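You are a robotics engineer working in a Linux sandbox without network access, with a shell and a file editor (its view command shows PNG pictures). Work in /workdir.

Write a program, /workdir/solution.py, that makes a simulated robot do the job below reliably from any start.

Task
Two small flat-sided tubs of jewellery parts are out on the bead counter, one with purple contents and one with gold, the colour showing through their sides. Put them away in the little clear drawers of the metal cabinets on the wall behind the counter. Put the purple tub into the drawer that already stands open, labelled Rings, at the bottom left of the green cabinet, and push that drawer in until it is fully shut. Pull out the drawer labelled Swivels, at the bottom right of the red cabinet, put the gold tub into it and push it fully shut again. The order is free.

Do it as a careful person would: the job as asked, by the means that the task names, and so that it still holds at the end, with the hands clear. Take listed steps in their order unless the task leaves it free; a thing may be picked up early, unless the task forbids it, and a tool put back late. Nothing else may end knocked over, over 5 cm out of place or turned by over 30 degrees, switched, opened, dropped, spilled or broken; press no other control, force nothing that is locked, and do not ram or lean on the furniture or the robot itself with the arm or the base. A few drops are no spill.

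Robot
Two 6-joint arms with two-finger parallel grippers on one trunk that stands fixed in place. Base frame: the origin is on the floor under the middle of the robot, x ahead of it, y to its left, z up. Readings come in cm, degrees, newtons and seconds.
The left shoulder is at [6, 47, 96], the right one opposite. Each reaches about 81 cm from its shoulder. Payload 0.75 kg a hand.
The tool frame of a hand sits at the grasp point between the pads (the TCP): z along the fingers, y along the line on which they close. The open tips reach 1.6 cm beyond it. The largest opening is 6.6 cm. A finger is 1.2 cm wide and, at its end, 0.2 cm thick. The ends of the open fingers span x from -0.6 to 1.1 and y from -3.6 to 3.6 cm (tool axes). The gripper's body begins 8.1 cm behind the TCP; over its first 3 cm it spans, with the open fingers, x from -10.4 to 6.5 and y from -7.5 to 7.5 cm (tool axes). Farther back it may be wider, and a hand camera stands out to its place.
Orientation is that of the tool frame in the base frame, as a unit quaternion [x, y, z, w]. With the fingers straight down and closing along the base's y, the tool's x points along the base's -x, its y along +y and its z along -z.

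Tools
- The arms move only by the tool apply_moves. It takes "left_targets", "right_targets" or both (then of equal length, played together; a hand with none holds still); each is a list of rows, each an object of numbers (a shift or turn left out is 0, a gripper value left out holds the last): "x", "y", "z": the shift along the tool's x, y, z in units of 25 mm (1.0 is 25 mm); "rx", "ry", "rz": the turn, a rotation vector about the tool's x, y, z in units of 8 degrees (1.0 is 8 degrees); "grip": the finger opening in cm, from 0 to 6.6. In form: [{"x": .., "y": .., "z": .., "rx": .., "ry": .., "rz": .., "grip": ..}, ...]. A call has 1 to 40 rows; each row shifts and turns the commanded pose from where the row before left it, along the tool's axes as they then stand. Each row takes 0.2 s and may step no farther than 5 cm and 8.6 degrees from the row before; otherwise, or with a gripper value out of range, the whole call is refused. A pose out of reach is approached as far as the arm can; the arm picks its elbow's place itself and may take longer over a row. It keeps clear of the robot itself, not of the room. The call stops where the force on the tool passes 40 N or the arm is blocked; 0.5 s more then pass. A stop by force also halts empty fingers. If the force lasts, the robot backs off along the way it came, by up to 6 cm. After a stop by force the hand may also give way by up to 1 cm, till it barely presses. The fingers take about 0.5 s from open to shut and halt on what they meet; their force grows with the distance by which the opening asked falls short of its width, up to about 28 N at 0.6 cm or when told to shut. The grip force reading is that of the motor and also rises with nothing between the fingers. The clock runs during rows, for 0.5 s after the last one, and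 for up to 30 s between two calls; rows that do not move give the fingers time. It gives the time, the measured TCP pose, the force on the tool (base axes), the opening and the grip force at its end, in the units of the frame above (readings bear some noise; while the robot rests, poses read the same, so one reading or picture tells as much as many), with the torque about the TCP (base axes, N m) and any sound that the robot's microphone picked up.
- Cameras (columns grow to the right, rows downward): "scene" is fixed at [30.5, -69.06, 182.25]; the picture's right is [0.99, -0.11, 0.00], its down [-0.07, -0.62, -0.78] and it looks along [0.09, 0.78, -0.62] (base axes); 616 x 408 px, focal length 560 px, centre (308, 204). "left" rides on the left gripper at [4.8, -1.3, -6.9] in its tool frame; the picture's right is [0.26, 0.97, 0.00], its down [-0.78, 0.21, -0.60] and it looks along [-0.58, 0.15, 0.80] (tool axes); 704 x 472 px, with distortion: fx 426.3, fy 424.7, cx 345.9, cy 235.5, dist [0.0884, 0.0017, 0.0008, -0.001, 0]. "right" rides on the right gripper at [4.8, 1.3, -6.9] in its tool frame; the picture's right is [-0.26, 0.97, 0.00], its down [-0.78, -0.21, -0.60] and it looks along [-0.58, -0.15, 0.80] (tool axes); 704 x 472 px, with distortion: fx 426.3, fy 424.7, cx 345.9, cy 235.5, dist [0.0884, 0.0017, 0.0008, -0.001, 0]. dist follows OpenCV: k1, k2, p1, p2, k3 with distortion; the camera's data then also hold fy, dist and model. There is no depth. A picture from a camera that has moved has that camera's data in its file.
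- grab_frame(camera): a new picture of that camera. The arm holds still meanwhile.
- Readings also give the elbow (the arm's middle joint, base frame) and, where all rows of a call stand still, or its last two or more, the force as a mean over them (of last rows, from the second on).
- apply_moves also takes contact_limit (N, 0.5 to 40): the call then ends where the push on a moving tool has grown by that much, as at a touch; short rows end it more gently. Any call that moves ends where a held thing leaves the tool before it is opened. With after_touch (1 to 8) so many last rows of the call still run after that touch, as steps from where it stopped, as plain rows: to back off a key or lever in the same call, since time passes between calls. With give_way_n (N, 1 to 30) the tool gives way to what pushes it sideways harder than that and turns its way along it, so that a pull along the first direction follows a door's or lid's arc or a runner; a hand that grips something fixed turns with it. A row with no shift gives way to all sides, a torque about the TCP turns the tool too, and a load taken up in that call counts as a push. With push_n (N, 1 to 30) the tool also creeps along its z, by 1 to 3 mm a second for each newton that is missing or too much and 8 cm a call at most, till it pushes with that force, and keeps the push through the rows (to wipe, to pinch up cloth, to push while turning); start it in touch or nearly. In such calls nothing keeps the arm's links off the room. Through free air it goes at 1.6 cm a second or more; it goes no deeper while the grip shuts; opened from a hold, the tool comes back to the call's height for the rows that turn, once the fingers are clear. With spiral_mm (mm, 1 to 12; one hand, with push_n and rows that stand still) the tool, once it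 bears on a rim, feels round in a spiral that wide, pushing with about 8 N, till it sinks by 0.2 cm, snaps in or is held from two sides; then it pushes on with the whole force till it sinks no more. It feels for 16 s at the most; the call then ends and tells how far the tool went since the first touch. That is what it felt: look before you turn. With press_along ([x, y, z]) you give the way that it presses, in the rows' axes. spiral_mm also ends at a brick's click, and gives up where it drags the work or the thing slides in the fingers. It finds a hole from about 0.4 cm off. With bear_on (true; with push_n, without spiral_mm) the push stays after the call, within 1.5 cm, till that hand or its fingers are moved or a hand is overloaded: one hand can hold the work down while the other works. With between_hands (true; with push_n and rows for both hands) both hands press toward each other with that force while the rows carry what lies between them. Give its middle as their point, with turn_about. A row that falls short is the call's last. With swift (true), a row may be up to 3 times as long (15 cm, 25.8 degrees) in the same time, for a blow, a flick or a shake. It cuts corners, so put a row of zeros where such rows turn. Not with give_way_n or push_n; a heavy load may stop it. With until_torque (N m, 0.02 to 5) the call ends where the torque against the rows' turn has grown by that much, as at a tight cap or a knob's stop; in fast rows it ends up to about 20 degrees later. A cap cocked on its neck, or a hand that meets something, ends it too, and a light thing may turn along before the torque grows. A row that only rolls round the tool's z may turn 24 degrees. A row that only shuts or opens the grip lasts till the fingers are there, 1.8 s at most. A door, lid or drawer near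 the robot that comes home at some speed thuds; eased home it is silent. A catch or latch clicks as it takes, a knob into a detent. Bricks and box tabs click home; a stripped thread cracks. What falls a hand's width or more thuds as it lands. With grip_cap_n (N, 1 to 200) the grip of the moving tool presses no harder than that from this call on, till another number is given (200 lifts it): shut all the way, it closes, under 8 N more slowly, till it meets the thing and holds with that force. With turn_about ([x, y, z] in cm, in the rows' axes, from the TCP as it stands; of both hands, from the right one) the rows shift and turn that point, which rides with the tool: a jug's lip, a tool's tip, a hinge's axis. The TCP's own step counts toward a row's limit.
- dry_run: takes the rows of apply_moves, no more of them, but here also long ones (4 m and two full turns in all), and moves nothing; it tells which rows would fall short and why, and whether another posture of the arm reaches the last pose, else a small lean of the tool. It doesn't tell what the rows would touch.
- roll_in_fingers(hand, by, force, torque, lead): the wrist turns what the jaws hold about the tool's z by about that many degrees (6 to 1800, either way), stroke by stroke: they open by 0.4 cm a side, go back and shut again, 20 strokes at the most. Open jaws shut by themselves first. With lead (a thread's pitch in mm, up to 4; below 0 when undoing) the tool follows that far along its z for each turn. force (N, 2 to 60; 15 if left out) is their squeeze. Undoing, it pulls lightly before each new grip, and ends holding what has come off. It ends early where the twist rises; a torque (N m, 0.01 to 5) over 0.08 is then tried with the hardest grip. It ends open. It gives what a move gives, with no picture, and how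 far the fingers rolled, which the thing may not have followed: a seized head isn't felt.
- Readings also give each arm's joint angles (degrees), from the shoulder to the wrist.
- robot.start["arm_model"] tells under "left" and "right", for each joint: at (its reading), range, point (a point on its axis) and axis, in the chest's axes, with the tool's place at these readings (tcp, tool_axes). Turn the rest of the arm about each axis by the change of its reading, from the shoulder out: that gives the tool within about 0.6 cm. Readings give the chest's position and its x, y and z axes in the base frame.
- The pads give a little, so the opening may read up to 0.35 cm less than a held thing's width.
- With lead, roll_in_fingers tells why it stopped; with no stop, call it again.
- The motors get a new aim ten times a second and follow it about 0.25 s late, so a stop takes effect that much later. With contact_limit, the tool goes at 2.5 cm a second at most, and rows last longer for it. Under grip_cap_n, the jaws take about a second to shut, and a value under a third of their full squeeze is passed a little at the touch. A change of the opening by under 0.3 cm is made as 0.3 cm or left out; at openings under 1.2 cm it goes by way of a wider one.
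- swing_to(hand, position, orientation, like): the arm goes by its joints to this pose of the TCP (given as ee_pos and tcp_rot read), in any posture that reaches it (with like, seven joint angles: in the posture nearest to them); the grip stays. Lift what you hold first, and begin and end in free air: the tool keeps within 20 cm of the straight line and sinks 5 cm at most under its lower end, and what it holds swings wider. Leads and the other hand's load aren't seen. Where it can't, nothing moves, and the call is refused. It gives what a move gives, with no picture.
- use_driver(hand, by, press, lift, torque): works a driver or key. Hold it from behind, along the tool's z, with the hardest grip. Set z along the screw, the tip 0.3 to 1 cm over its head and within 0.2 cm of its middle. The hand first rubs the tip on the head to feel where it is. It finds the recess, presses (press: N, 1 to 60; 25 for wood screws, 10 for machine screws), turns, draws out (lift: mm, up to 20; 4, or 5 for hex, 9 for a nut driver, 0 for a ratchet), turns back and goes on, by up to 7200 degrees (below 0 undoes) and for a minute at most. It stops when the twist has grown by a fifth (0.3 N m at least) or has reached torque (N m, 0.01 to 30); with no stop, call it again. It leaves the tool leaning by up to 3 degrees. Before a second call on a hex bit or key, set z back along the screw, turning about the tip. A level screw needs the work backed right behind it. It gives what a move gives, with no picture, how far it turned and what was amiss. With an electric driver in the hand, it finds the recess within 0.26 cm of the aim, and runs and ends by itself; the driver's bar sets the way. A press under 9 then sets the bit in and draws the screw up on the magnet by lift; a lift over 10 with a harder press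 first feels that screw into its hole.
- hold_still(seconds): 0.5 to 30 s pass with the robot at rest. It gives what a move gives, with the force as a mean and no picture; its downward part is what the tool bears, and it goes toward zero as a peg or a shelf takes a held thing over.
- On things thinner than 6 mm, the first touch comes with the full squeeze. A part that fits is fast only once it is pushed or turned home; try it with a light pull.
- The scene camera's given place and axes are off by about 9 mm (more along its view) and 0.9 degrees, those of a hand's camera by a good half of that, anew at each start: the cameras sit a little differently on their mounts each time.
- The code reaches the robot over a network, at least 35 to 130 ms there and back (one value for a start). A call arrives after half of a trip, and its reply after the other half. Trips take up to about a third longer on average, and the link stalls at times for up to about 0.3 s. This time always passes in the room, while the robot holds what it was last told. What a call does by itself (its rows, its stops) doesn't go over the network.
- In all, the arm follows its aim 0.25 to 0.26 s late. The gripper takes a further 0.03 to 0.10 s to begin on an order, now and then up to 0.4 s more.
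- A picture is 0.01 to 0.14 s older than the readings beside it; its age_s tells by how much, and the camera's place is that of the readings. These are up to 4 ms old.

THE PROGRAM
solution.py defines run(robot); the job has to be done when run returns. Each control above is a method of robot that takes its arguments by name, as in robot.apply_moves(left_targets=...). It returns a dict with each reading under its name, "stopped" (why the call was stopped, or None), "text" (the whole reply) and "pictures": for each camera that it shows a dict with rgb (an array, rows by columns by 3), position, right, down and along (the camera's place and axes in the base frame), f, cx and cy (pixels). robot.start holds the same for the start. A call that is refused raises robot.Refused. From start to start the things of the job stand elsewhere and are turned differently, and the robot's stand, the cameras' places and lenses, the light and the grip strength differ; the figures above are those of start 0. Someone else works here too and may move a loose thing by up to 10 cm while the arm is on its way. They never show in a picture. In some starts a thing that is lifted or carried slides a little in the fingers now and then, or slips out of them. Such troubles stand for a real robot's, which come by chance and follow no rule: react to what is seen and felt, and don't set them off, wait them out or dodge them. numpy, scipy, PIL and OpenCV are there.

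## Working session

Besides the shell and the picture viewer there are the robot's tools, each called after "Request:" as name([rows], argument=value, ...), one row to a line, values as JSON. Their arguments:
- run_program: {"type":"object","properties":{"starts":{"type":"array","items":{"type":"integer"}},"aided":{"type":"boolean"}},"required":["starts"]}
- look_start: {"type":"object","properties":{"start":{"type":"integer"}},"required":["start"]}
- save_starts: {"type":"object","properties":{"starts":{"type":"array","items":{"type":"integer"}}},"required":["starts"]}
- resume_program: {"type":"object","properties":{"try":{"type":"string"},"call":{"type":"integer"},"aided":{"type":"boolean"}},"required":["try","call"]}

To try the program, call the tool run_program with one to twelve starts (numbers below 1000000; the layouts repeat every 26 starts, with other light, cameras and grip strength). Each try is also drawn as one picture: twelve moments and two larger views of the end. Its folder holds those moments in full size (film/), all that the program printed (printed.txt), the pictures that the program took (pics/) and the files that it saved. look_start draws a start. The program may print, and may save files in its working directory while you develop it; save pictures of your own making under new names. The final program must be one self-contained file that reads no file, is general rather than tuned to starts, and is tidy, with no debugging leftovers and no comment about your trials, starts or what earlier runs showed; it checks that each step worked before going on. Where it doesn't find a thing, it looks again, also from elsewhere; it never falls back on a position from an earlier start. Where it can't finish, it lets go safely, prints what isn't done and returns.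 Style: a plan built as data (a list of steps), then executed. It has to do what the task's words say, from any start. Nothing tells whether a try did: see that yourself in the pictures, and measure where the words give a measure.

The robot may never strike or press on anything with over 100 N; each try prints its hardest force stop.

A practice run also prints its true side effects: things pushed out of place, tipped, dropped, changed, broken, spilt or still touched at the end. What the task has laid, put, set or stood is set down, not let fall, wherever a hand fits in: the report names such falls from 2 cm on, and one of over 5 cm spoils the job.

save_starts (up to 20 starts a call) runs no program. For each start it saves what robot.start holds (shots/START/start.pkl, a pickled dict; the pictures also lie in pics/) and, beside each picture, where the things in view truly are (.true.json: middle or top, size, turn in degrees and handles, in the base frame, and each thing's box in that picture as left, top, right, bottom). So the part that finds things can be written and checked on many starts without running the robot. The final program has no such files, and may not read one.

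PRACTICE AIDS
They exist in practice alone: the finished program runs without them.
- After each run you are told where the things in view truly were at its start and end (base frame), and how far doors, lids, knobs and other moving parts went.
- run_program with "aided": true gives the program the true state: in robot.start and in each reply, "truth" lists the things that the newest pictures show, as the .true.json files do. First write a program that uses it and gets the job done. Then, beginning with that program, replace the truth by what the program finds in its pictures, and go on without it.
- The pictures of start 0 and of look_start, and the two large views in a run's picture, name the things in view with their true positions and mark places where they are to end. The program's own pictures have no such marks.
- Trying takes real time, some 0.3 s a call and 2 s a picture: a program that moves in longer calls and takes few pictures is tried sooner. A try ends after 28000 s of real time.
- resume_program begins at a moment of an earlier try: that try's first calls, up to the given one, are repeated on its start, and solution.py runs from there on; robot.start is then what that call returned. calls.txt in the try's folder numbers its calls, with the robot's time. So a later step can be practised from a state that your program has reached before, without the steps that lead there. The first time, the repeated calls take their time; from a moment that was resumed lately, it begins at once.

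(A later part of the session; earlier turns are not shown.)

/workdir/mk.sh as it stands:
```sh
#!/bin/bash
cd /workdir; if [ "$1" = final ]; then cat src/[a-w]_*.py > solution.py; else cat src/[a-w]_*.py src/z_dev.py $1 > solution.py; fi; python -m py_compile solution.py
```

```bash
cd /workdir && cat src/c_arm.py src/d_room.py
```

```text
# ---------------------------------------------------------------- arms

# Balls (x, y, z, radius) that cover the open hand, in the tool frame.
HAND_BALLS = np.array([(0.45, -3.3, 0.8, 0.9), (0.45, 3.3, 0.8, 0.9), (0.3, -4.1, -1.5, 1.5),
                       (0.3, 4.1, -1.5, 1.5), (0.1, -4.8, -4.5, 2.5), (0.1, 4.8, -4.5, 2.5),
                       (0, -5, -10, 3), (0, 5, -10, 3), (0, 0, -11, 4), (4.3, 0, -8.5, 2.5),
                       (-7.3, 0, -11.5, 3.5), (-3.5, 0, -12, 3.5), (0, 0, -16, 4.2), (0, 0, -20, 4.5)])


def rows_between(start, end):
    change = offset(start, end)
    count = int(max(np.linalg.norm(change[:3]) / 4.8, np.linalg.norm(change[3:]) / 8.4)) + 1
    rows = []
    for k in range(count):
        axes = nudged(start, change * k / count)[:3, :3]
        values = np.r_[change[:3] @ axes / 2.5, change[3:] @ axes / 8] / count
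        rows.append(dict(zip(("x", "y", "z", "rx", "ry", "rz"), values.tolist())))
    return rows


class Arm:
    """An arm with its hand and camera. Poses are true ones in the room frame unless said."""

    UPPER, FORE, HAND, CRANK = 30.585, 30.0, 19.98, 11.23

    def __init__(self, robot, side):
        model = robot.start["arm_model"][side]
        self.robot, self.side, self.reply = robot, side, robot.start
        self.shoulder = np.add(model["point"][1], robot.start["chest position"])
        self.sign = np.sign(model["axis"][0][2])
        self.limits = np.delete(np.array(model["range"]), 2, axis=0)
        self.limits[2, 0], self.limits[4, 0] = 26, 12
        # How far the true joints lie from their readings, then the shift into the room frame.
        self.error = np.zeros(9)
        self.doubt = spread(1.5, 1, 1, 4, 2.5, 1.5, 0.7, 1, 0.4)
        self.looked_from = self.read()
        # Friction: how far each joint's aim has to lead it, going down (row 0) and up (row 1).
        self.lead = np.array([(-0.2, -1.4, -0.7, -0.4, -0.3, -0.3), (0.2, 0.4, 0.5, 0.4, 0.3, 0.3)])
        self.aim, self.way = self.read(), np.full(6, -1)
        self.mount = np.linalg.inv(self.reading()) @ camera_pose(robot.start["pictures"][side])
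        self.mount_known = self.located = False
        # The pose of a held tub in the tool frame, and the grasp by which it was taken.
        self.held = self.grasp = None

    def chain(self, joints):
        """The elbow's place and the tool's pose in the base frame."""
        swing = turn("z", self.sign * joints[0])
        elbow = self.shoulder + self.UPPER * (swing @ turn("y", joints[1] + self.CRANK))[:, 2]
        fore = swing @ turn("y", joints[1] + joints[2])
        tool = (fore @ turn("z", self.sign * joints[3]) @ turn("y", joints[4])
                @ turn("z", self.sign * joints[5]))
        return elbow, pose(elbow + self.FORE * fore[:, 2] + self.HAND * tool[:, 2], tool)

    def solve(self, tool):
        """Joint angles for a pose in the base frame; the arm is stretched if that is too far."""
        wrist = tool[:3, 3] - self.HAND * tool[:3, 2] - self.shoulder
        cosine = (wrist @ wrist - self.UPPER ** 2 - self.FORE ** 2) / (2 * self.UPPER * self.FORE)
        bend = np.arccos(np.clip(cosine, -1, 1))
        lift = (np.arctan2(np.hypot(*wrist[:2]), wrist[2])
                - np.arctan2(self.FORE * np.sin(bend), self.UPPER + self.FORE * np.cos(bend)))
        swing, lift, bend = np.degrees([np.arctan2(wrist[1], wrist[0]), lift, bend])
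        rest = (turn("z", swing) @ turn("y", lift + bend)).T @ tool[:3, :3]
        roll, pitch, spin = np.degrees([np.arctan2(rest[1, 2], rest[0, 2]),
                                        np.arccos(np.clip(rest[2, 2], -1, 1)),
                                        np.arctan2(rest[2, 1], -rest[2, 0])])
        return np.array([self.sign * swing, lift - self.CRANK, bend + self.CRANK,
                         self.sign * roll, pitch, self.sign * spin])

    def reading(self):
        rotation = Rotation.from_quat(self.reply[self.side + "_tcp_rot"]).as_matrix()
        return pose(self.reply[self.side + "_ee_pos"], rotation)

    def read(self):
        return self.solve(self.reading())

    def opening(self):
        return self.reply[self.side + "_opening"]

    def grips(self, held):
        """Whether the fingers stand as they do on a tub that has this pose in the tool frame."""
        return abs(self.opening() - TUB_SIZE[np.abs(held[1, :3]).argmax()]) < 0.5

    def tool(self, joints=None, error=None):
        """Where the tool truly is when the joints read so, by default as they do now."""
        joints = self.read() if joints is None else joints
        error = self.error if error is None else error
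        return shifted(self.chain(joints + error[:6])[1], error[6:])

    def joints_for(self, tool):
        return self.solve(shifted(tool, -self.error[6:])) - self.error[:6]

    def slack(self, joints):
        """How many degrees the joint nearest to a limit has left."""
        return np.minimum(joints - self.limits[:, 0], self.limits[:, 1] - joints).min()

    def reaches(self, *tools, slack=3.0):
        joints = np.array([self.joints_for(tool) for tool in tools])
        return self.slack(joints) > slack and np.ptp(joints, axis=0).max() < 90

    def strain(self, tool):
        """From 0 with a well bent elbow to 1 with the arm at full stretch."""
        return np.clip(1 - (self.joints_for(tool)[2] - self.limits[2, 0]) / 25, 0, 1) ** 2

    def above(self, tool, height):
        """The pose this much higher, drawn toward the shoulder if it would be out of reach."""
        inward = unit((self.shoulder + self.error[6:] - tool[:3, 3]) * (1, 1, 0))
        for back in np.linspace(0, 0.8 * height, 9):
            higher = shifted(tool, height * Z + back * inward)
            if self.joints_for(higher)[2] > self.limits[2, 0] + 2:
                break
        return higher

    def balls(self, joints):
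        """Centres and radii of balls that cover the hand, what it holds and the forearm."""
        elbow = self.chain(joints + self.error[:6])[0] + self.error[6:]
        tool = self.tool(joints)
        balls = HAND_BALLS
        if self.held is not None:
            balls = np.vstack([balls, np.r_[placed(self.held, TUB_CORNERS).mean(axis=0), 4.0]])
        fore = np.linspace(tool[:3, 3] - self.HAND * tool[:3, 2], elbow, 6)[1:]
        return np.vstack([placed(tool, balls[:, :3]), fore]), np.r_[balls[:, 3], np.full(5, 4.0)]

    def send(self, rows, **options):
        """Play rows, and tell whether they ran to their end."""
        for first in range(0, len(rows), 40):
            targets = {self.side + "_targets": rows[first:first + 40]}
            self.reply = self.robot.apply_moves(**targets, **options)
            if self.reply["stopped"]:
                self.aim, self.way = self.read(), np.full(6, -1)
                return False
        return True

    def follow(self, path, touching=False, resumes=2):
        """Go through these joint readings, leading each joint by its friction.

        A joint that goes on as it last went keeps its present lead; one that turns back gets the
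        lead that it last needed that way. A move that may end in a touch teaches nothing.
        """
        rows, start = [], self.read()
        last, lead = start, self.aim - start
        for joints in path:
            moves = np.abs(joints - last) > 0.08
            way = np.where(moves, joints > last, self.way)
            lead = np.where(way == self.way, lead, self.lead[way, range(6)])
            aim = np.where(moves, joints + lead, self.aim)
            rows += rows_between(self.chain(self.aim)[1], self.chain(aim)[1])
            self.aim, self.way, last = aim, way, np.where(moves, joints, last)
        if not self.send(rows):
            return self.resume(path, touching, resumes)
        gone = (self.read() - start) * (2 * self.way - 1)
        if touching:
            self.way = np.full(6, -1)
        for k in np.flatnonzero((self.way >= 0) & (gone > 1.0)):
            self.lead[self.way[k], k] = np.clip(self.aim[k] - self.read()[k], -2.5, 2.5)

    def resume(self, path, touching, resumes):
        """Deal with a stop. A stretched arm's own friction can read as a force that stops it."""
        why = self.reply["stopped"]
        if self.held is not None and not self.grips(self.held):
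            raise Trouble("the tub slipped out of the fingers")
        if "force" in why and touching:
            return
        if "force" not in why or not resumes or self.read()[2] > self.limits[2, 0] + 35:
            raise Trouble(f"the {self.side} arm {why}")
        nearest = np.linalg.norm(np.array(path) - self.read(), axis=1).argmin()
        self.follow(path[nearest:], touching, resumes - 1)

    def line(self, goal, step=2.0, touching=False):
        """Move the tool straight to the goal, by about step cm a row."""
        start = self.tool()
        change = offset(start, goal)
        count = int(max(np.linalg.norm(change[:3]), np.linalg.norm(change[3:]) / 3) / step) + 1
        path = [self.joints_for(nudged(start, change * (k + 1) / count)) for k in range(count)]
        if min(map(self.slack, path)) < -10:
            raise Trouble(f"the {self.side} arm does not reach there")
        self.follow(path, touching)

    def settle(self, goal, within=(0.15, 0.12, 0.3)):
        """Move to the goal in free air and take out what friction leaves over."""
        for _ in range(5):
            miss = offset(self.tool(), goal)
            if (np.abs(miss[:3]) < within).all() and np.abs(miss[3:]).max() < 1.2:
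                return
            self.line(goal, step=1.2)

    def grip(self, opening, **options):
        self.send([{"grip": float(opening)}], **options)

    def view(self):
        """A new picture of the hand's camera, without the fingers and what they hold."""
        view = View(self.robot.grab_frame(camera=self.side)["pictures"][self.side])
        if not self.mount_known:
            fit = view.fit(finger_edges(self.opening()), lambda change: nudged(self.mount, change),
                           spread(0.7, 0.5, 0.7, 0.4, 0.4, 0.4), contrast=0.15, tries=3000)
            if fit.share > 0.88:
                self.mount, self.mount_known = nudged(self.mount, fit.change), True
        for side, k in itertools.product((-1, 1), range(len(FINGER) - 1)):
            view.hide(finger_corners(self.opening(), side, FINGER[k:k + 2]), self.mount)
        view.camera = self.tool() @ self.mount
        return view

    def locate(self, view, outs, drawer=None, unsure=0.3):
        """Correct the arm's error by the cabinets in view, and measure how far a drawer is out.

        Gives the drawer's opening, or None if the picture does not fit.
        """
        if self.held is not None:
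            view.hide(placed(self.held, TUB_CORNERS), self.mount)
        joints, tool = self.read(), self.tool()
        wander = min(1.0, 0.15 + np.abs(joints - self.looked_from).max() / 50)
        doubt = self.doubt + wander ** 2 * spread(0.3, 0.3, 0.3, 1.5, 0.7, 0.7, 0.25, 0.25, 0.25)
        slope = np.array([offset(tool, self.tool(error=self.error + step)) for step in 0.01 * np.eye(9)]).T * 100
        prior = np.eye(7) * unsure ** 2
        prior[:6, :6] = slope @ doubt @ slope.T
        fit = view.fit(cabinet_edges(view.camera[:3, 3], outs, drawer),
                       lambda change: nudged(tool, change) @ self.mount, prior, tries=2500)
        self.fit = fit
        if not self.mount_known or fit.count < 50 or fit.share < 0.45:
            return None
        gain = doubt @ slope.T @ np.linalg.inv(prior[:6, :6])
        self.error = self.error + gain @ fit.change[:6]
        self.doubt = doubt - gain @ (prior - fit.covariance)[:6, :6] @ gain.T
        self.error[6:] += offset(self.tool(), nudged(tool, fit.change))[:3]
        self.looked_from, self.located = joints, True
        view.camera = self.tool() @ self.mount
        return outs.get(drawer, 0.0) + fit.change[6]

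    def held_tub(self, view, guess):
        """The pose in the tool frame of a tub between the fingers, or None."""
        results = []
        for prior in (spread(0.5, 0.12, 0.5, 1.5, 8, 1.5), spread(1.0, 0.2, 1.0, 3, 20, 4)):
            results.append(view.fit_lid(guess, prior, self.mount, HELD_EDGES, contrast=0.04))
            if results[0][1].share > 0.85:
                break
        tub, fit = max(results, key=lambda result: result[1].count * result[1].share)
        self.fit = fit
        return tub if fit.count > 25 and fit.share > 0.7 else None


# ---------------------------------------------------------------- the room, and ways through it

class Room:
    """What is known of the drawers and the counter."""

    CELL = 0.5
    PLACES = np.stack(np.meshgrid(np.arange(10, 66, CELL), np.arange(-45, 55, CELL), COUNTER_Z,
                                  indexing="ij"), axis=-1)[:, :, 0]
    LOW_THINGS_Z = COUNTER_Z + 7
    # Boxes (low corner, high corner, rounding of the upright edges) for the counter, the cabinets,
    # the kettle and the things at the counter's left end.
    BOXES = [((COUNTER_X - 10, -150, 0), (90, 150, COUNTER_Z), 0),
             ((63.9, -150, FRAME_Z), (90, 150, 170), 0),
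             ((32.5, -48, 0), (49.5, -21.8, 110.5), 8.5),
             ((24, 45, 0), (66, 150, 100), 0)]

    def __init__(self):
        self.outs = {"Rings": TRAVEL, "Swivels": 0.0}
        self.tubs = []
        self.bare = np.zeros(self.PLACES.shape[:2], bool)
        self.spare = np.zeros(self.bare.shape)

    def take_in(self, view, afresh=False):
        """Note the tubs and the bare wood that a picture shows, and give those tubs."""
        seen = view.tubs()
        kept = [] if afresh else self.tubs
        self.tubs = seen + [old for old in kept if all(apart(old, new) > 4 for new in seen)]
        beyond_edge = self.PLACES[..., 0] < COUNTER_X + 1.5
        self.bare = view.bare(self.PLACES, seen) | beyond_edge | (self.bare & (not afresh))
        cluttered = cv2.morphologyEx(np.uint8(~self.bare), cv2.MORPH_OPEN, np.ones((3, 3)))
        self.spare = self.CELL * cv2.distanceTransform(1 - cluttered, cv2.DIST_L2, 5)
        return seen

    def forget(self, tub):
        self.tubs = [other for other in self.tubs if apart(other, tub) > 3]

    def clearance(self, centres, radii):
        """The least gap between these balls and the furniture."""
        boxes = list(self.BOXES)
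        for name, out in self.outs.items():
            low, high = drawer_box(name, out)
            handle = (low[0] - 1.9, low[1] + 2, 99.5), (low[0], high[1] - 2, 101)
            boxes += [(low, high, 0), (*handle, 0)]
        low, high, rounding = (np.array(part, float)[:, None] for part in zip(*boxes))
        inset = rounding[..., None] * (X + Y)
        away = centres - np.clip(centres, low + inset, high - inset)
        aside = np.maximum(np.linalg.norm(away[..., :2], axis=2) - rounding, 0)
        return (np.hypot(aside, away[..., 2]) - radii).min()

    def clutter_gap(self, centres, radii):
        """The least gap between these balls and whatever low thing hides the wood."""
        cells = ((centres[:, :2] - self.PLACES[0, 0, :2]) / self.CELL).round().astype(int)
        i, j = np.clip(cells, 0, np.array(self.spare.shape) - 1).T
        over = np.maximum(centres[:, 2] - self.LOW_THINGS_Z, 0)
        return (np.hypot(self.spare[i, j], over) - radii).min()

    def tub_gap(self, centres, radii, but):
        """The least gap between these balls and the tubs, leaving out the one at that pose."""
        gaps = [np.inf]
        for tub in self.tubs:
            if apart(tub, but) > 3:
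                local = placed(np.linalg.inv(tub), centres)
                nearest = np.clip(local, TUB_CORNERS[0], TUB_CORNERS[-1])
                gaps.append((np.linalg.norm(local - nearest, axis=1) - radii).min())
        return min(gaps)

    def free_spots(self, tub, rest):
        """Poses on the counter where this tub could be set down in this rest."""
        for x, y in itertools.product((30, 35, 40), range(-12, 25, 4)):
            centre, radius = np.array([(x, y, COUNTER_Z)]), np.array([5.0])
            if min(self.clutter_gap(centre, radius), self.tub_gap(centre, radius, but=tub)) > 0:
                for heading in range(0, 180 if rest == "upright" else 360, 30):
                    yield resting(rest, x, y, heading)


def joint_path(*stops):
    legs = [np.linspace(a, b, int(np.abs(b - a).max() / 5) + 2)[1:] for a, b in zip(stops, stops[1:])]
    return np.concatenate(legs)


def travel(arm, goal, room, other):
    """Take an arm to these joint readings by the shortest way found that keeps clear."""
    start = arm.read()
    other_centres, other_radii = other.balls(other.read())

    def clearance(joints):
        centres, radii = arm.balls(joints)
        between = np.linalg.norm(centres[:, None] - other_centres, axis=2) - radii[:, None] - other_radii
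        over_low_things = (centres[:, 2] - radii).min() - room.LOW_THINGS_Z + 1.5
        return min(room.clearance(centres, radii), between.min() - 2, over_low_things)

    def passable(joints):
        return arm.slack(joints) > slack and clearance(joints) > margin

    margin = min(3.0, clearance(start), clearance(goal)) - 0.5
    slack = min(0, arm.slack(start), arm.slack(goal)) - 0.1
    detours = []
    for share, spin, back, up in itertools.product((0.2, 0.5, 0.8), (0, 0.5, 1), (0, 6, 12), (0, 5, 10, 16)):
        via = start + (goal - start) * np.r_[np.full(5, share), spin]
        detours.append((start, arm.joints_for(shifted(arm.tool(via), up * Z - back * X)), goal))
    detours.sort(key=lambda stops: np.linalg.norm(np.diff(stops, axis=0) * (2, 2, 2, 1, 1, 0.5), axis=1).sum())
    for stops in [(start, goal)] + detours:
        path = joint_path(*stops)
        if all(map(passable, path)):
            return arm.follow(path)
    raise Trouble(f"the {arm.side} arm finds no clear way")


# ---------------------------------------------------------------- choosing poses

GRIP_POINT = np.array([0.45, 0, TIP_Z])
RELEASE = TUB_WIDTH + 0.5
FINGER_LINES = np.concatenate([
    np.linspace(*finger_corners(RELEASE, side, FINGER[:2]).reshape(2, 4, 3), 25).reshape(-1, 3)
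    for side in (-1, 1)])
Grasp = namedtuple("Grasp", "cost arm tool held style")
# A style of grasp: the fingers' tilt, and where they grip, from the near (-1) to the far end (1).
STOWING_STYLES = [(tilt, 1.0) for tilt in range(0, 31, 5)]
MOVING_STYLES = list(itertools.product((0, 10, 20, 30, 38, 46), (0.0, -0.7, 1.0)))
TURNING_STYLES = [(tilt, -0.8) for tilt in (32, 38, 44, 50)]


def hold(style, up=Z, heading=0):
    """The pose in the tool frame of a tub that is taken in this style while that axis of it is up."""
    tilt, where = style
    across = Z if up[1] else Y
    along = np.cross(across, up)
    top = pose(TUB_MIDDLE + up * TUB_SIZE / 2, np.array([along, across, up]).T @ turn("z", heading))
    grip = where * (np.abs(along) @ TUB_SIZE / 2 - 1.0) * X - 1.0 * Z
    return np.linalg.inv(top @ with_point_at(pointing(0, tilt), GRIP_POINT, grip))


def slants(arm, y, tilts):
    """Orientations for work at a drawer, which turn and lean to gain reach, and how skew each is."""
    way = np.sign(y - arm.shoulder[1] - arm.error[7])
    return [(pointing(way * heading, tilt, way * lean), heading + lean)
            for tilt, heading, lean in itertools.product(tilts, range(0, 19, 3), (0, 4, 8, 12))]


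def lowest_in_drawer(turned, held, drawer, out):
    """The tool pose that holds a tub as low in the drawer as it goes, and the cost of that.

    The cost is how far the tub's middle still sinks, more if its low end is off the floor.
    """
    corners = placed(turned @ held, TUB_CORNERS)
    fingers = placed(turned, FINGER_LINES)
    inside = FRONT_X - out + 0.2
    sunk = np.vstack([corners, fingers[fingers[:, 2] < fingers[:, 2].min() + 0.3]])
    shift = np.array([inside + 0.8 - corners[:, 0].min(),
                      -(sunk[:, 1].min() + sunk[:, 1].max()) / 2, FLOOR_Z - corners[:, 2].min()])
    fingers += shift
    over_wall = fingers[np.abs(fingers[:, 1]) > INNER_HALF + 0.15, 2].min() - RIM_Z + 0.4
    over_front = fingers[fingers[:, 0] < inside, 2].min(initial=np.inf) - FRONT_Z - FRONT_HALF[1]
    gap = max(0.0, -over_wall, -over_front)
    tub_slant = slant(turned @ held)
    if np.ptp(corners[:, 1]) > 2 * INNER_HALF - 0.8 or tub_slant > 52:
        return None, np.inf
    sink = gap + np.ptp(corners[:, 2]) / 2 - TUB_HEIGHT / 2
    tight = 0.3 * (np.ptp(corners[:, 1]) - TUB_WIDTH)
    steep = 0.03 * max(0, tub_slant - 44)
    return shifted(turned, shift + gap * Z + DRAWER_Y[drawer] * Y), sink + gap + tight + steep


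def over_drawer(arm, tool, height):
    """A placing pose raised by this much, and tilted further if it would be out of reach."""
    for extra in np.linspace(0, 3 * height, 10):
        higher = nudged(tool, (-0.06 * extra, 0, height, 0, -extra, 0))
        if arm.strain(higher) < max(0.2, arm.strain(tool) + 0.05):
            break
    return higher


def best_placing(arm, held, drawer, out):
    """The best tool pose for letting go of this tub in the drawer, and its cost."""
    options = [lowest_in_drawer(turned, held, drawer, out)
               for turned, _ in slants(arm, DRAWER_Y[drawer], range(47, 78, 3))]
    options = [(tool, cost + 1.5 * arm.strain(tool)) for tool, cost in options if cost < 7 and arm.reaches(tool)]
    return min(options, key=lambda option: option[1], default=(None, np.inf))


def runway(arm, drawer, point, z, xs, skew_cost):
    """Gives pose(x), with this point of the tool at (x, z) before a drawer, in reach at all xs."""
    options = []
    for turned, skew in slants(arm, DRAWER_Y[drawer], range(50, 69, 3)):
        ends = [with_point_at(turned, point, (x, DRAWER_Y[drawer], z)) for x in xs]
        if arm.reaches(*ends):
            cost = max(map(arm.strain, ends)) + skew_cost * skew + 0.004 * abs(slant(turned) - 121)
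            options.append((cost, turned))
    if not options:
        raise Trouble(f"the {drawer} drawer is out of reach")
    turned = min(options, key=lambda option: option[0])[1]
    return lambda x: with_point_at(turned, point, (x, DRAWER_Y[drawer], z))


def effort(arm, tool, room, tub):
    """The cost of having the hand at this pose round a tub; it grows near limits and other things."""
    if tool[2, 2] > -0.45 or not arm.reaches(tool, shifted(tool, 4 * Z), arm.above(tool, 12)):
        return np.inf
    joints = arm.joints_for(tool)
    centres, radii = arm.balls(joints)
    if room.clearance(centres[2:], radii[2:]) < 0.8:
        return np.inf
    return (0.4 * max(0, 1.0 - room.clutter_gap(centres, radii))
            + 2.0 * max(0, 0.2 - room.tub_gap(centres, radii, but=tub))
            + 0.02 * max(0, 12 - arm.slack(joints)) + 0.4 * arm.strain(tool)
            + 0.001 * np.abs(joints - arm.read()).max())


def grasps(arms, tub, room, styles):
    """The ways in which the arms can take a tub, the easiest first."""
    found = []
    for arm, heading, style in itertools.product(arms, (0, 180), styles):
        held = hold(style, upmost(tub), heading)
        tool = tub @ np.linalg.inv(held)
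        found.append(Grasp(effort(arm, tool, room, tub), arm, tool, held, style))
    return sorted((grasp for grasp in found if grasp.cost < np.inf), key=lambda grasp: grasp.cost)


def best_move(firsts, tub, room, rest, onward, limit=np.inf):
    """The grasp and the spot with which a tub is best set down in this rest, or None.

    onward(spot) is the cost of going on from there; all told, it has to stay under the limit.
    """
    best, spots = None, [(onward(spot), spot) for spot in room.free_spots(tub, rest)]
    for further, spot in sorted(spots, key=lambda pair: pair[0]):
        for first, heading in itertools.product(firsts, (0, 180)):
            if further + first.cost < limit:
                down = spot @ pose(np.zeros(3), turn("z", heading))
                cost = further + first.cost + effort(first.arm, down @ np.linalg.inv(first.held), room, tub)
                if cost < limit:
                    best, limit = (first, down), cost
    return best
```

```bash
cd /workdir && cat src/e_job.py src/z_dev.py; cat dev/ev.sh
```

```text
# ---------------------------------------------------------------- the steps

class Job:
    """The steps of the plan. Each checks its own outcome and raises Trouble if it is wrong."""

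    def __init__(self, robot):
        self.robot, self.room = robot, Room()
        self.arms = [Arm(robot, side) for side in ("left", "right")]
        self.working = self.scene_camera = None
        self.lifted, self.stowed = set(), set()

    # ---- looking

    def scene(self):
        view = View(self.robot.grab_frame(camera="scene")["pictures"]["scene"])
        if self.scene_camera is not None:
            view.camera = self.scene_camera
        return view

    def survey(self):
        """Find the cabinets, in the scene picture or else with a hand; that fixes the room frame."""
        scene = self.scene()
        self.scene_camera = scene.room_camera(self.room.outs, aim=0.6)
        if self.scene_camera is not None:
            shift = offset(scene.camera, self.scene_camera)[:3] * (0.5, 1, 0)
        else:
            shift = self.survey_by_hand()
            self.scene_camera = shifted(scene.camera, shift)
        for arm in self.arms:
            arm.error[6:] = shift

    def survey_by_hand(self):
        for y, arm in itertools.product((25, 12), self.arms):
            side, start = np.sign(arm.shoulder[1]), arm.read()
            lookout = arm.joints_for(pointing(-side * 15, 70, at=(44, side * y, 124)))
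            arm.follow(joint_path(start, lookout))
            view = arm.view()
            camera = view.room_camera(self.room.outs, aim=2.0)
            arm.follow(joint_path(lookout, start))
            if camera is not None:
                return offset(view.camera, camera)[:3] * Y
        raise Trouble("the cabinets are not in view")

    def measure(self, arm, view, drawer):
        """Locate a hand by the cabinets and measure a drawer. Tells whether the picture served."""
        outs = self.room.outs
        out = arm.locate(view, outs, drawer)
        if out is not None and drawer and arm.held is None:
            rough = view.drawer_out(drawer)
            if rough is None:
                return False
            if abs(rough - out) > 0.3:
                out = arm.locate(view, {**outs, drawer: rough}, drawer)
        if out is not None and drawer:
            outs[drawer] = float(np.clip(out, 0, TRAVEL))
        return out is not None

    def look(self, arm, drawer=None):
        """Take a picture and measure it; if it does not serve, look again from farther back."""
        for _ in range(3):
            view = arm.view()
            if self.measure(arm, view, drawer):
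                return view
            arm.line(arm.above(shifted(arm.tool(), -2.5 * X), 2))
        raise Trouble(f"the {arm.side} camera does not make out the cabinets")

    def face(self, arm, drawer):
        """Bring a hand to where it overlooks a drawer, or the nearest place it reaches, and look."""
        self.make_room(arm)
        toward = np.sign(arm.shoulder[1] + arm.error[7] - DRAWER_Y[drawer])
        for aside in range(0, 60, 4):
            at = (50, DRAWER_Y[drawer] + toward * aside, 113)
            for heading in (0, 8, 16):
                goal = pointing(-toward * heading, 66, at=at)
                if arm.reaches(goal, slack=5):
                    self.travel(arm, goal)
                    return self.look(arm, drawer if aside < 10 else None)
        raise Trouble(f"the {arm.side} arm cannot face the cabinets")

    def views_of_counter(self):
        """The scene camera's picture, and then the hands' pictures from one place after another."""
        yield self.scene()
        for x, y in itertools.product((37, 48), (7, -7, 21)):
            arm = self.nearest(y)
            self.ready(arm)
            heading = np.degrees(np.arctan2(y - arm.shoulder[1] - arm.error[7], x)) / 2
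            goal = arm.above(pointing(heading, 38, at=(x, y, 100)), 14)
            if arm.reaches(goal):
                self.travel(arm, goal)
                yield arm.view()
                yield self.scene()

    def find(self, colour):
        """The pose of the tub of this colour on the counter."""
        for count, view in enumerate(self.views_of_counter()):
            seen = self.room.take_in(view, afresh=count == 0)
            colours = [view.colour(tub) for tub in seen]
            if colours.count(colour) == 1:
                return seen[colours.index(colour)]
            if colours.count(None) == 1 and colour not in colours and len(seen) + len(self.stowed) == 2:
                return seen[colours.index(None)]
        raise Trouble(f"the {colour} tub is nowhere to be seen on the counter")

    # ---- moving about

    def nearest(self, y):
        return min(self.arms, key=lambda arm: abs(arm.shoulder[1] + arm.error[7] - y))

    def other(self, arm):
        return self.arms[arm is self.arms[0]]

    def travel(self, arm, goal):
        travel(arm, arm.joints_for(goal), self.room, self.other(arm))

    def park(self, arm):
        """Fold an arm back over its own side, unless it is there."""
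        joints = arm.read()
        if abs(joints[0]) > 12 or arm.tool()[0, 3] > 36:
            travel(arm, np.r_[0, -22, 85, 0, 100, joints[5]], self.room, self.other(arm))

    def make_room(self, arm):
        self.park(self.other(arm))
        self.working = arm

    def ready(self, arm):
        """Clear the way for an arm, and locate its hand if that has not been done."""
        self.make_room(arm)
        if not arm.located:
            self.face(arm, "Rings")

    def rest(self):
        for arm in self.arms:
            self.park(arm)

    # ---- tubs

    def choose(self, tub, drawer):
        """The best grasp of a tub, and where to set it down if it cannot go straight to the drawer.

        A tipped tub is righted by quarter turns: first onto its end, and from there onto its bottom.
        """
        arms, room, rest = self.arms, self.room, rest_of(tub)
        placing = {(arm, style): best_placing(arm, hold(style), drawer, room.outs[drawer])[1]
                   for arm in arms for style in STOWING_STYLES}

        def stowing(tub):
            return [grasp._replace(cost=grasp.cost + placing[grasp.arm, grasp.style])
                    for grasp in grasps(arms, tub, room, STOWING_STYLES)]

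        def from_lid_side(tub):
            return [grasp for grasp in grasps(arms, tub, room, TURNING_STYLES) if grasp.held[2, 2] < -0.6]

        def least(options):
            return lambda spot: min((grasp.cost for grasp in options(spot)), default=np.inf)

        movable = grasps(arms, tub, room, MOVING_STYLES)
        if rest == "upright":
            direct, cost = stowing(tub), least(stowing)(tub)
            choice = None
            if cost > min(placing.values()) + 1.0:
                choice = best_move(movable, tub, room, "upright", least(stowing), cost - 0.8)
            if choice is None and cost < np.inf:
                choice = min(direct, key=lambda grasp: grasp.cost), None
        elif rest == "on end":
            choice = (best_move(from_lid_side(tub), tub, room, "upright", least(stowing))
                      or best_move(movable, tub, room, rest, least(from_lid_side)))
        else:
            turnable = grasps(arms, tub, room, TURNING_STYLES)
            choice = (best_move(turnable, tub, room, "on end", least(from_lid_side))
                      or best_move(movable, tub, room, rest,
                                   least(lambda spot: grasps(arms, spot, room, TURNING_STYLES))))
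        if choice is None:
            raise Trouble("the tub is out of reach")
        return choice

    def pick(self, colour, drawer, tub):
        """Take a tub off the counter. Gives the arm, and where to set the tub down, if need be."""
        for _ in range(8):
            grasp, spot = self.choose(tub, drawer)
            arm, hover = grasp.arm, grasp.arm.above(grasp.tool, 12)
            self.ready(arm)
            miss = offset(arm.tool(), hover)
            if np.linalg.norm(miss[:3]) > 3 or np.linalg.norm(miss[3:]) > 25 or arm.opening() < WIDE - 0.2:
                arm.grip(WIDE)
                self.travel(arm, hover)
                seen = self.room.take_in(arm.view())
                near = [new for new in seen if apart(new, tub) < 3.5]
                tub = near[0] if near else self.find(colour)
            elif self.take(grasp, colour):
                return arm, spot
            else:
                tub = self.find(colour)
        raise Trouble(f"the {colour} tub could not be taken")

    def take(self, grasp, colour):
        """Come down on a tub, watching it, grip it and lift it. Tells whether it was still there."""
        arm, tool = grasp.arm, grasp.tool
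        for _ in range(4):
            arm.settle(shifted(tool, 3.5 * Z), within=(0.2, 0.2, 0.5))
            tub = arm.view().tub_near(tool @ grasp.held)
            if tub is None:
                arm.line(arm.above(tool, 12))
                return False
            change = offset(tool @ grasp.held, tub)
            tool = tub @ np.linalg.inv(grasp.held)
            if np.abs(change[:3]).max() < 0.5 and abs(change[5]) < 4:
                break
        arm.line(shifted(tool, 0.6 * Z), step=0.8)
        arm.settle(tool, within=(0.2, 0.2, 0.2))
        arm.grip(0)
        self.lifted.add(colour)
        if not arm.grips(grasp.held):
            raise Trouble(f"the fingers closed to {arm.opening():.1f} cm, not on the {colour} tub")
        arm.held = np.linalg.inv(arm.tool()) @ tub
        arm.grasp = grasp._replace(tool=arm.tool(), held=arm.held)
        self.room.forget(tub)
        arm.line(shifted(tool, 4 * Z), step=1.0)
        arm.line(arm.above(tool, 12))
        if rest_of(tub) == "upright":
            view = arm.view()
            self.check_hold(arm, view)
            if view.colour(arm.tool() @ arm.held) not in (colour, None):
                raise Trouble(f"the tub in the hand is not the {colour} one")
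        return True

    def check_hold(self, arm, view):
        """Measure how the tub lies in the fingers now."""
        held = arm.held_tub(view, arm.held) if arm.grips(arm.held) else None
        if held is None:
            raise Trouble("the tub is not in the fingers as it should be")
        arm.held = held

    def set_down(self, arm, spot):
        """Set the held tub on the counter at this pose, and let go.

        A tub that has swung down in the fingers is stood on its low end and laid over about it.
        """
        held = arm.grasp.held
        tool = spot @ np.linalg.inv(held)
        self.travel(arm, arm.above(tool, 12))
        swing = 0
        if rest_of(spot) == "upright":
            now = arm.held_tub(arm.view(), arm.held)
            swing = 80 if now is None else np.linalg.norm(offset(held, now)[3:])
            tool = spot @ np.linalg.inv(now) if swing < 10 else tool
        if swing < 10:
            arm.line(shifted(tool, 4 * Z))
            arm.line(shifted(tool, 1.0 * Z), step=1.0)
            arm.line(shifted(tool, -0.5 * Z), step=0.4, touching=True)
        else:
            lever = (spot[:3, 3] - placed(tool, GRIP_POINT)) * (1, 1, 0)
            length = np.linalg.norm(lever) + TUB_LENGTH / 2
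            for angle in np.radians(np.linspace(swing, 0, 7)):
                arc = length * (np.sin(angle) * Z + (1 - np.cos(angle)) * unit(lever))
                arm.line(shifted(tool, arc + 0.4 * Z), step=0.8, touching=True)
        self.let_go(arm, WIDE)
        arm.line(shifted(tool, 4 * Z), step=1.0)
        arm.line(arm.above(tool, 12))

    def let_go(self, arm, opening):
        arm.grip(opening)
        arm.held = None

    def stow(self, colour, drawer):
        """Put a tub into a drawer, after making sure that it stands fully open."""
        if colour in self.lifted and self.lies_in(self.nearest(DRAWER_Y[drawer]), drawer):
            return self.stowed.add(colour)
        tub = self.find(colour)
        self.pull(drawer)
        for _ in range(6):
            arm, tub = self.pick(colour, drawer, tub)
            if tub is None:
                break
            self.set_down(arm, tub)
        else:
            raise Trouble(f"no arm can take the {colour} tub to its drawer")
        self.face(arm, drawer)
        for height in (6.5, 3.0):
            tool = self.placing(arm, drawer)
            arm.settle(over_drawer(arm, tool, height), within=(0.3, 0.15, 0.6))
            view = arm.view()
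            self.check_hold(arm, view)
            arm.locate(view, self.room.outs, drawer, 0.1)
        tool = self.placing(arm, drawer)
        arm.settle(over_drawer(arm, tool, 1.2), within=(0.3, 0.12, 0.5))
        arm.line(shifted(tool, -0.2 * Z), step=0.4, touching=True)
        self.let_go(arm, RELEASE)
        arm.line(shifted(tool, 3 * Z - 1.5 * X), step=0.8)
        arm.grip(WIDE)
        if not self.lies_in(arm, drawer):
            raise Trouble(f"the {colour} tub is not seen lying in the {drawer} drawer")
        self.stowed.add(colour)

    def placing(self, arm, drawer):
        tool, _ = best_placing(arm, arm.held, drawer, self.room.outs[drawer])
        if tool is None:
            raise Trouble("the tub lies badly in the fingers")
        return tool

    def lies_in(self, arm, drawer):
        """Whether a tub lies flat in an open drawer."""
        view = self.face(arm, drawer)
        middle = (FRONT_X - self.room.outs[drawer] + 6, DRAWER_Y[drawer], FLOOR_Z + TUB_HEIGHT)
        tub, fit = view.fit_lid(pose(middle), spread(1.2, 0.4, 0.25, 2, 2, 5), view.camera)
        self.fit = fit
        return fit.count > 50 and fit.share > 0.72 and slant(tub) < 10

    # ---- drawers

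    def pull(self, drawer):
        """Pinch a drawer's handle by its ends and draw the drawer out, unless it is out."""
        arm = self.nearest(DRAWER_Y[drawer])
        self.face(arm, drawer)
        bar, end = HANDLE_X - self.room.outs[drawer], HANDLE_X - TRAVEL + 0.2
        if bar - end > 0.6:
            at = runway(arm, drawer, (0.4, 0, TIP_Z - 0.8), HANDLE_Z, (bar, end - 2.5), skew_cost=0.03)
            arm.grip(4.8)
            arm.line(shifted(at(bar - 5), 4 * Z))
            self.look(arm, drawer)
            arm.settle(at(bar - 2.2), within=(0.4, 0.15, 0.2))
            arm.locate(arm.view(), self.room.outs)
            arm.settle(at(bar - 0.6), within=(0.3, 0.2, 0.2))
            arm.settle(at(bar), within=(0.15, 0.25, 0.25))
            arm.grip(0, grip_cap_n=15)
            if abs(arm.opening() - 2 * HANDLE_HALF[1]) > 0.6:
                raise Trouble(f"the fingers closed to {arm.opening():.1f} cm, not on the handle")
            self.room.outs[drawer] = HANDLE_X - end
            arm.line(at(end + 1.5), step=0.8)
            arm.line(at(end), step=0.4, touching=True)
            arm.grip(4.8, grip_cap_n=200)
            arm.line(at(end - 2.5), step=1.0)
            arm.line(shifted(at(end - 2.5), 8 * Z))
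            self.face(arm, drawer)
        if self.room.outs[drawer] < TRAVEL - 0.9:
            raise Trouble(f"the {drawer} drawer is only {self.room.outs[drawer]:.1f} cm out")

    def shut(self, drawer):
        """Push a drawer home with the closed fingertips on its label."""
        arm = self.nearest(DRAWER_Y[drawer])
        self.face(arm, drawer)
        front = FRONT_X - self.room.outs[drawer]
        at = runway(arm, drawer, (FINGER[0, 2], 0, TIP_Z), LABEL_Z + 0.4, (front - 2, FRONT_X + 0.6), skew_cost=0.005)
        arm.line(shifted(at(front - 2), 4 * Z))
        for beyond, allowed in ((0.2, 0.05), (0.45, 0.1), (0.7, 0.15)):
            arm.grip(0)
            arm.settle(at(FRONT_X - self.room.outs[drawer] - 1.5), within=(0.5, 0.4, 0.4))
            arm.line(at(FRONT_X - 1.2), step=0.6)
            arm.line(at(FRONT_X + beyond), step=0.12, touching=True)
            self.room.outs[drawer] = 0.0
            arm.line(shifted(at(FRONT_X - 4.5), 2 * Z), step=1.2)
            arm.grip(WIDE)
            self.look(arm, drawer)
            if self.room.outs[drawer] < allowed:
                return arm.line(shifted(at(FRONT_X - 10), 7 * Z))
        raise Trouble(f"the {drawer} drawer still stands {self.room.outs[drawer]:.1f} cm out")

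    def recover(self):
        """After a trouble, put a held tub back where it was and take the working hand back."""
        arm = self.working
        if arm is None:
            return
        if arm.held is not None and arm.grips(arm.held):
            arm.line(arm.above(arm.tool(), max(1.0, RIM_Z + 8 - arm.tool()[2, 3])))
            self.set_down(arm, arm.grasp.tool @ arm.grasp.held)
            return
        in_drawer = arm.tool()[0, 3] > FRONT_X - TRAVEL - 3
        arm.held = None
        arm.grip(RELEASE if in_drawer else WIDE, grip_cap_n=200)
        if in_drawer:
            arm.line(shifted(arm.tool(), 2.5 * Z - 2.5 * X), step=1.0)
        arm.line(arm.above(arm.tool(), 5), step=1.0)
        arm.grip(WIDE)


TRIES = 6
PLAN = [
    ("find the cabinets", Job.survey),
    ("put the purple tub into the Rings drawer", Job.stow, "purple", "Rings"),
    ("shut the Rings drawer", Job.shut, "Rings"),
    ("pull out the Swivels drawer", Job.pull, "Swivels"),
    ("put the gold tub into the Swivels drawer", Job.stow, "gold", "Swivels"),
    ("shut the Swivels drawer", Job.shut, "Swivels"),
    ("take the hands clear", Job.rest),
]


def carry_out(job, words, step, *arguments):
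    """Run one step of the plan, trying again after a trouble. Tells whether it is done."""
    for _ in range(TRIES):
        try:
            step(job, *arguments)
            return True
        except (Trouble, job.robot.Refused) as trouble:
            print(f"Trying to {words}: {trouble}.")
        for _ in range(2):
            try:
                job.recover()
                break
            except (Trouble, job.robot.Refused) as trouble:
                print(f"Letting go and backing off: {trouble}.")
    return False


def run(robot):
    job = Job(robot)
    for index, entry in enumerate(PLAN):
        if not carry_out(job, *entry):
            clear = entry is not PLAN[-1] and carry_out(job, *PLAN[-1])
            left = PLAN[index:-1] if clear else PLAN[index:]
            print("Not done:", "; ".join(words for words, *_ in left) + ".")
            return
    print("Both tubs are put away and both drawers are shut.")


# ======== development harness
import pickle, time, functools, traceback
np.set_printoptions(precision=2, suppress=True, linewidth=200)
LOG, OUT, DEPTH, ROBOT = [], open("dev.txt", "w"), [0], [None]
def say(*a): print(" " * DEPTH[0], *a, file=OUT, flush=True)
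def brief(T): return f"{T[:3,3]} h{heading_of(T):.0f} s{slant(T):.0f}"
def wrap(cls, name, after=None, enter=False):
    f = getattr(cls, name)
    @functools.wraps(f)
    def g(self, *a, **k):
        if enter: say(">", name, *[x.side if isinstance(x, Arm) else x for x in a if isinstance(x, (str, Arm))]); DEPTH[0] += 1
        before = self.tool() if isinstance(self, Arm) else None
        try: r = f(self, *a, **k)
        except Trouble as e:
            if enter: say("! ", e)
            raise
        finally:
            if enter: DEPTH[0] -= 1
        if after: after(self, r, before, *a, **k)
        return r
    setattr(cls, name, g); return g
def a_view(s, v, b):
    v.index = len(LOG); LOG.append(dict(pic=v.picture, tool=s.tool(), mount=s.mount, op=s.opening(), held=s.held, side=s.side, outs=None, tub=None))
def a_locate(s, r, b, v, outs, drawer=None, unsure=0):
    LOG[v.index].update(tool=s.tool(), outs=dict(outs, **({drawer: r} if drawer and r is not None else {})))
    say(f"#{v.index} t{s.reply['t']:.0f} locate {drawer} {r if r is None else round(r,2)} n{s.fit.count} {s.fit.share:.2f} corr {offset(b, s.tool())}")
def a_held(s, r, b, v, guess):
    LOG[v.index].update(held=r if r is not None else guess)
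    say(f"#{v.index} held n{s.fit.count} {s.fit.share:.2f} change {s.fit.change} op {s.opening()}")
def a_lid(s, r, b, guess, prior, camera, *a, **k):
    if not IN[0] and camera is s.camera:
        if hasattr(s, "index"): LOG[s.index].update(tub=r[0])
        say(f"#{getattr(s,'index','')} lid n{r[1].count} {r[1].share:.2f} change {r[1].change} at {brief(r[0])}")
IN = [0]
_tubs = View.tubs
def tubs(s):
    IN[0] = 1; r = _tubs(s); IN[0] = 0
    if not hasattr(s, "index"): s.index = len(LOG); LOG.append(dict(pic=s.picture, tool=s.camera, mount=np.eye(4), op=None, held=None, side="scene", outs=None, tub=None))
    say(f"#{s.index} {LOG[s.index]['side']} tubs", *[f"{brief(t)} {rest_of(t)} {s.colour(t)}" for t in r]); return r
View.tubs = tubs
wrap(View, "fit_tipped", lambda s, r, b, *a: IN[0] or say(f"#{getattr(s,'index','')} tipped {r[1]:.2f} at {brief(r[0])} change {offset(a[0], r[0])}"))
wrap(Arm, "view", a_view); wrap(Arm, "locate", a_locate); wrap(Arm, "held_tub", a_held); wrap(View, "fit_lid", a_lid)
wrap(Arm, "settle", lambda s, r, b, goal, **k: say(f"settle miss {offset(s.tool(), goal)}") if np.abs(offset(s.tool(), goal)[:3]).max() > .25 else None)
wrap(Arm, "line", lambda s, r, b, goal, step=0, touching=False: touching and say(f"touch miss {offset(s.tool(), goal)} F {s.reply[s.side+'_wrist_force']} tip {placed(s.tool(), np.array([0,0,TIP_Z]))}" + (f" tub {brief(s.tool() @ s.held)} low {placed(s.tool() @ s.held, TUB_CORNERS)[:,2].min():.2f}" if s.held is not None else "")))
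wrap(Arm, "grip", lambda s, r, b, o, **k: o < 6 and say(f"grip {o} -> {s.opening()} {s.reply[s.side+'_grip_force']}N moved {offset(b, s.tool())[:3]}", *[l for l in s.reply['text'].splitlines() if 'sound' in l or 'heard' in l]))
wrap(Job, "choose", lambda s, r, b, *a: say(f"choose {r[0].arm.side} style {r[0].style} h{heading_of(r[0].tool):.0f} cost {r[0].cost:.2f}", "" if r[1] is None else "STAGE " + rest_of(r[1]) + brief(r[1])))
for n in ("find", "take", "set_down", "recover", "lies_in"): wrap(Job, n, enter=True)
W = {n: wrap(Job, n, enter=True) for n in {f.__name__ for w, f, *a in PLAN}}
PLAN = [(w, W[f.__name__], *a) for w, f, *a in PLAN]
wrap(View, "drawer_out", lambda s, r, b, d: say(f"   scan {r}") if r is None else None)
_run = run
class Spy:
    def __init__(s, r):
        s.r = r; s.start = r.start; s.Refused = r.Refused; s.yr = None; s.last = {}
        for c in ("left", "right"):
            if c not in s.start["pictures"]: s.start["pictures"].update(r.grab_frame(camera=c)["pictures"])
    def grab_frame(s, **k):
        g = s.r.grab_frame(**k)
        for t in g.get("truth", []):
            if t["name"] == "rings drawer": s.yr = t["centre"][1]
        for t in g.get("truth", []):
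            if s.yr is not None and t["name"].split()[0] in ("rings", "swivels") and "compart" not in t["name"]:
                o = f"{t['now']}" if "now" in t else f"{np.array(t['centre']) - s.yr * Y} yaw {t['yaw']} tilt {t.get('tilt')}"
                if s.last.get(t["name"]) != o: say("   TRUE", t["name"], o)
                s.last[t["name"]] = o
        return g
    def apply_moves(s, **k):
        r = s.r.apply_moves(**k)
        if r["stopped"]: say("STOP", r["stopped"][:150], r["left_wrist_force"], r["right_wrist_force"])
        for l in r["text"].splitlines():
            if not l.startswith(("t:", "left", "right", "chest", "stopped", "stops so far")): say("TEXT", l[:200])
        return r
def run(robot):
    try: _run(Spy(robot))
    finally:
        for e in LOG:
            e["pic"] = dict(e["pic"], rgb=cv2.imencode(".png", np.asarray(e["pic"]["rgb"]))[1])
        pickle.dump(LOG, open("log.pkl", "wb"))
#!/bin/bash
# events of a run
for d in /workdir/runs/$1_*; do echo "== $(basename $d) $(grep -o '^ *#[0-9]* t[0-9]*' $d/dev.txt | tail -1)"; grep -n "STOP\|TEXT\|STAGE\|scan None\|locate [A-Za-z]* None" $d/dev.txt | cut -c1-130; grep -v "Both tubs" $d/printed.txt | cut -c1-200; done
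```

```bash
cd /workdir && ./mk.sh && ls runs | tail -3
```

```text
018_start33
018_start6
018_start8
```

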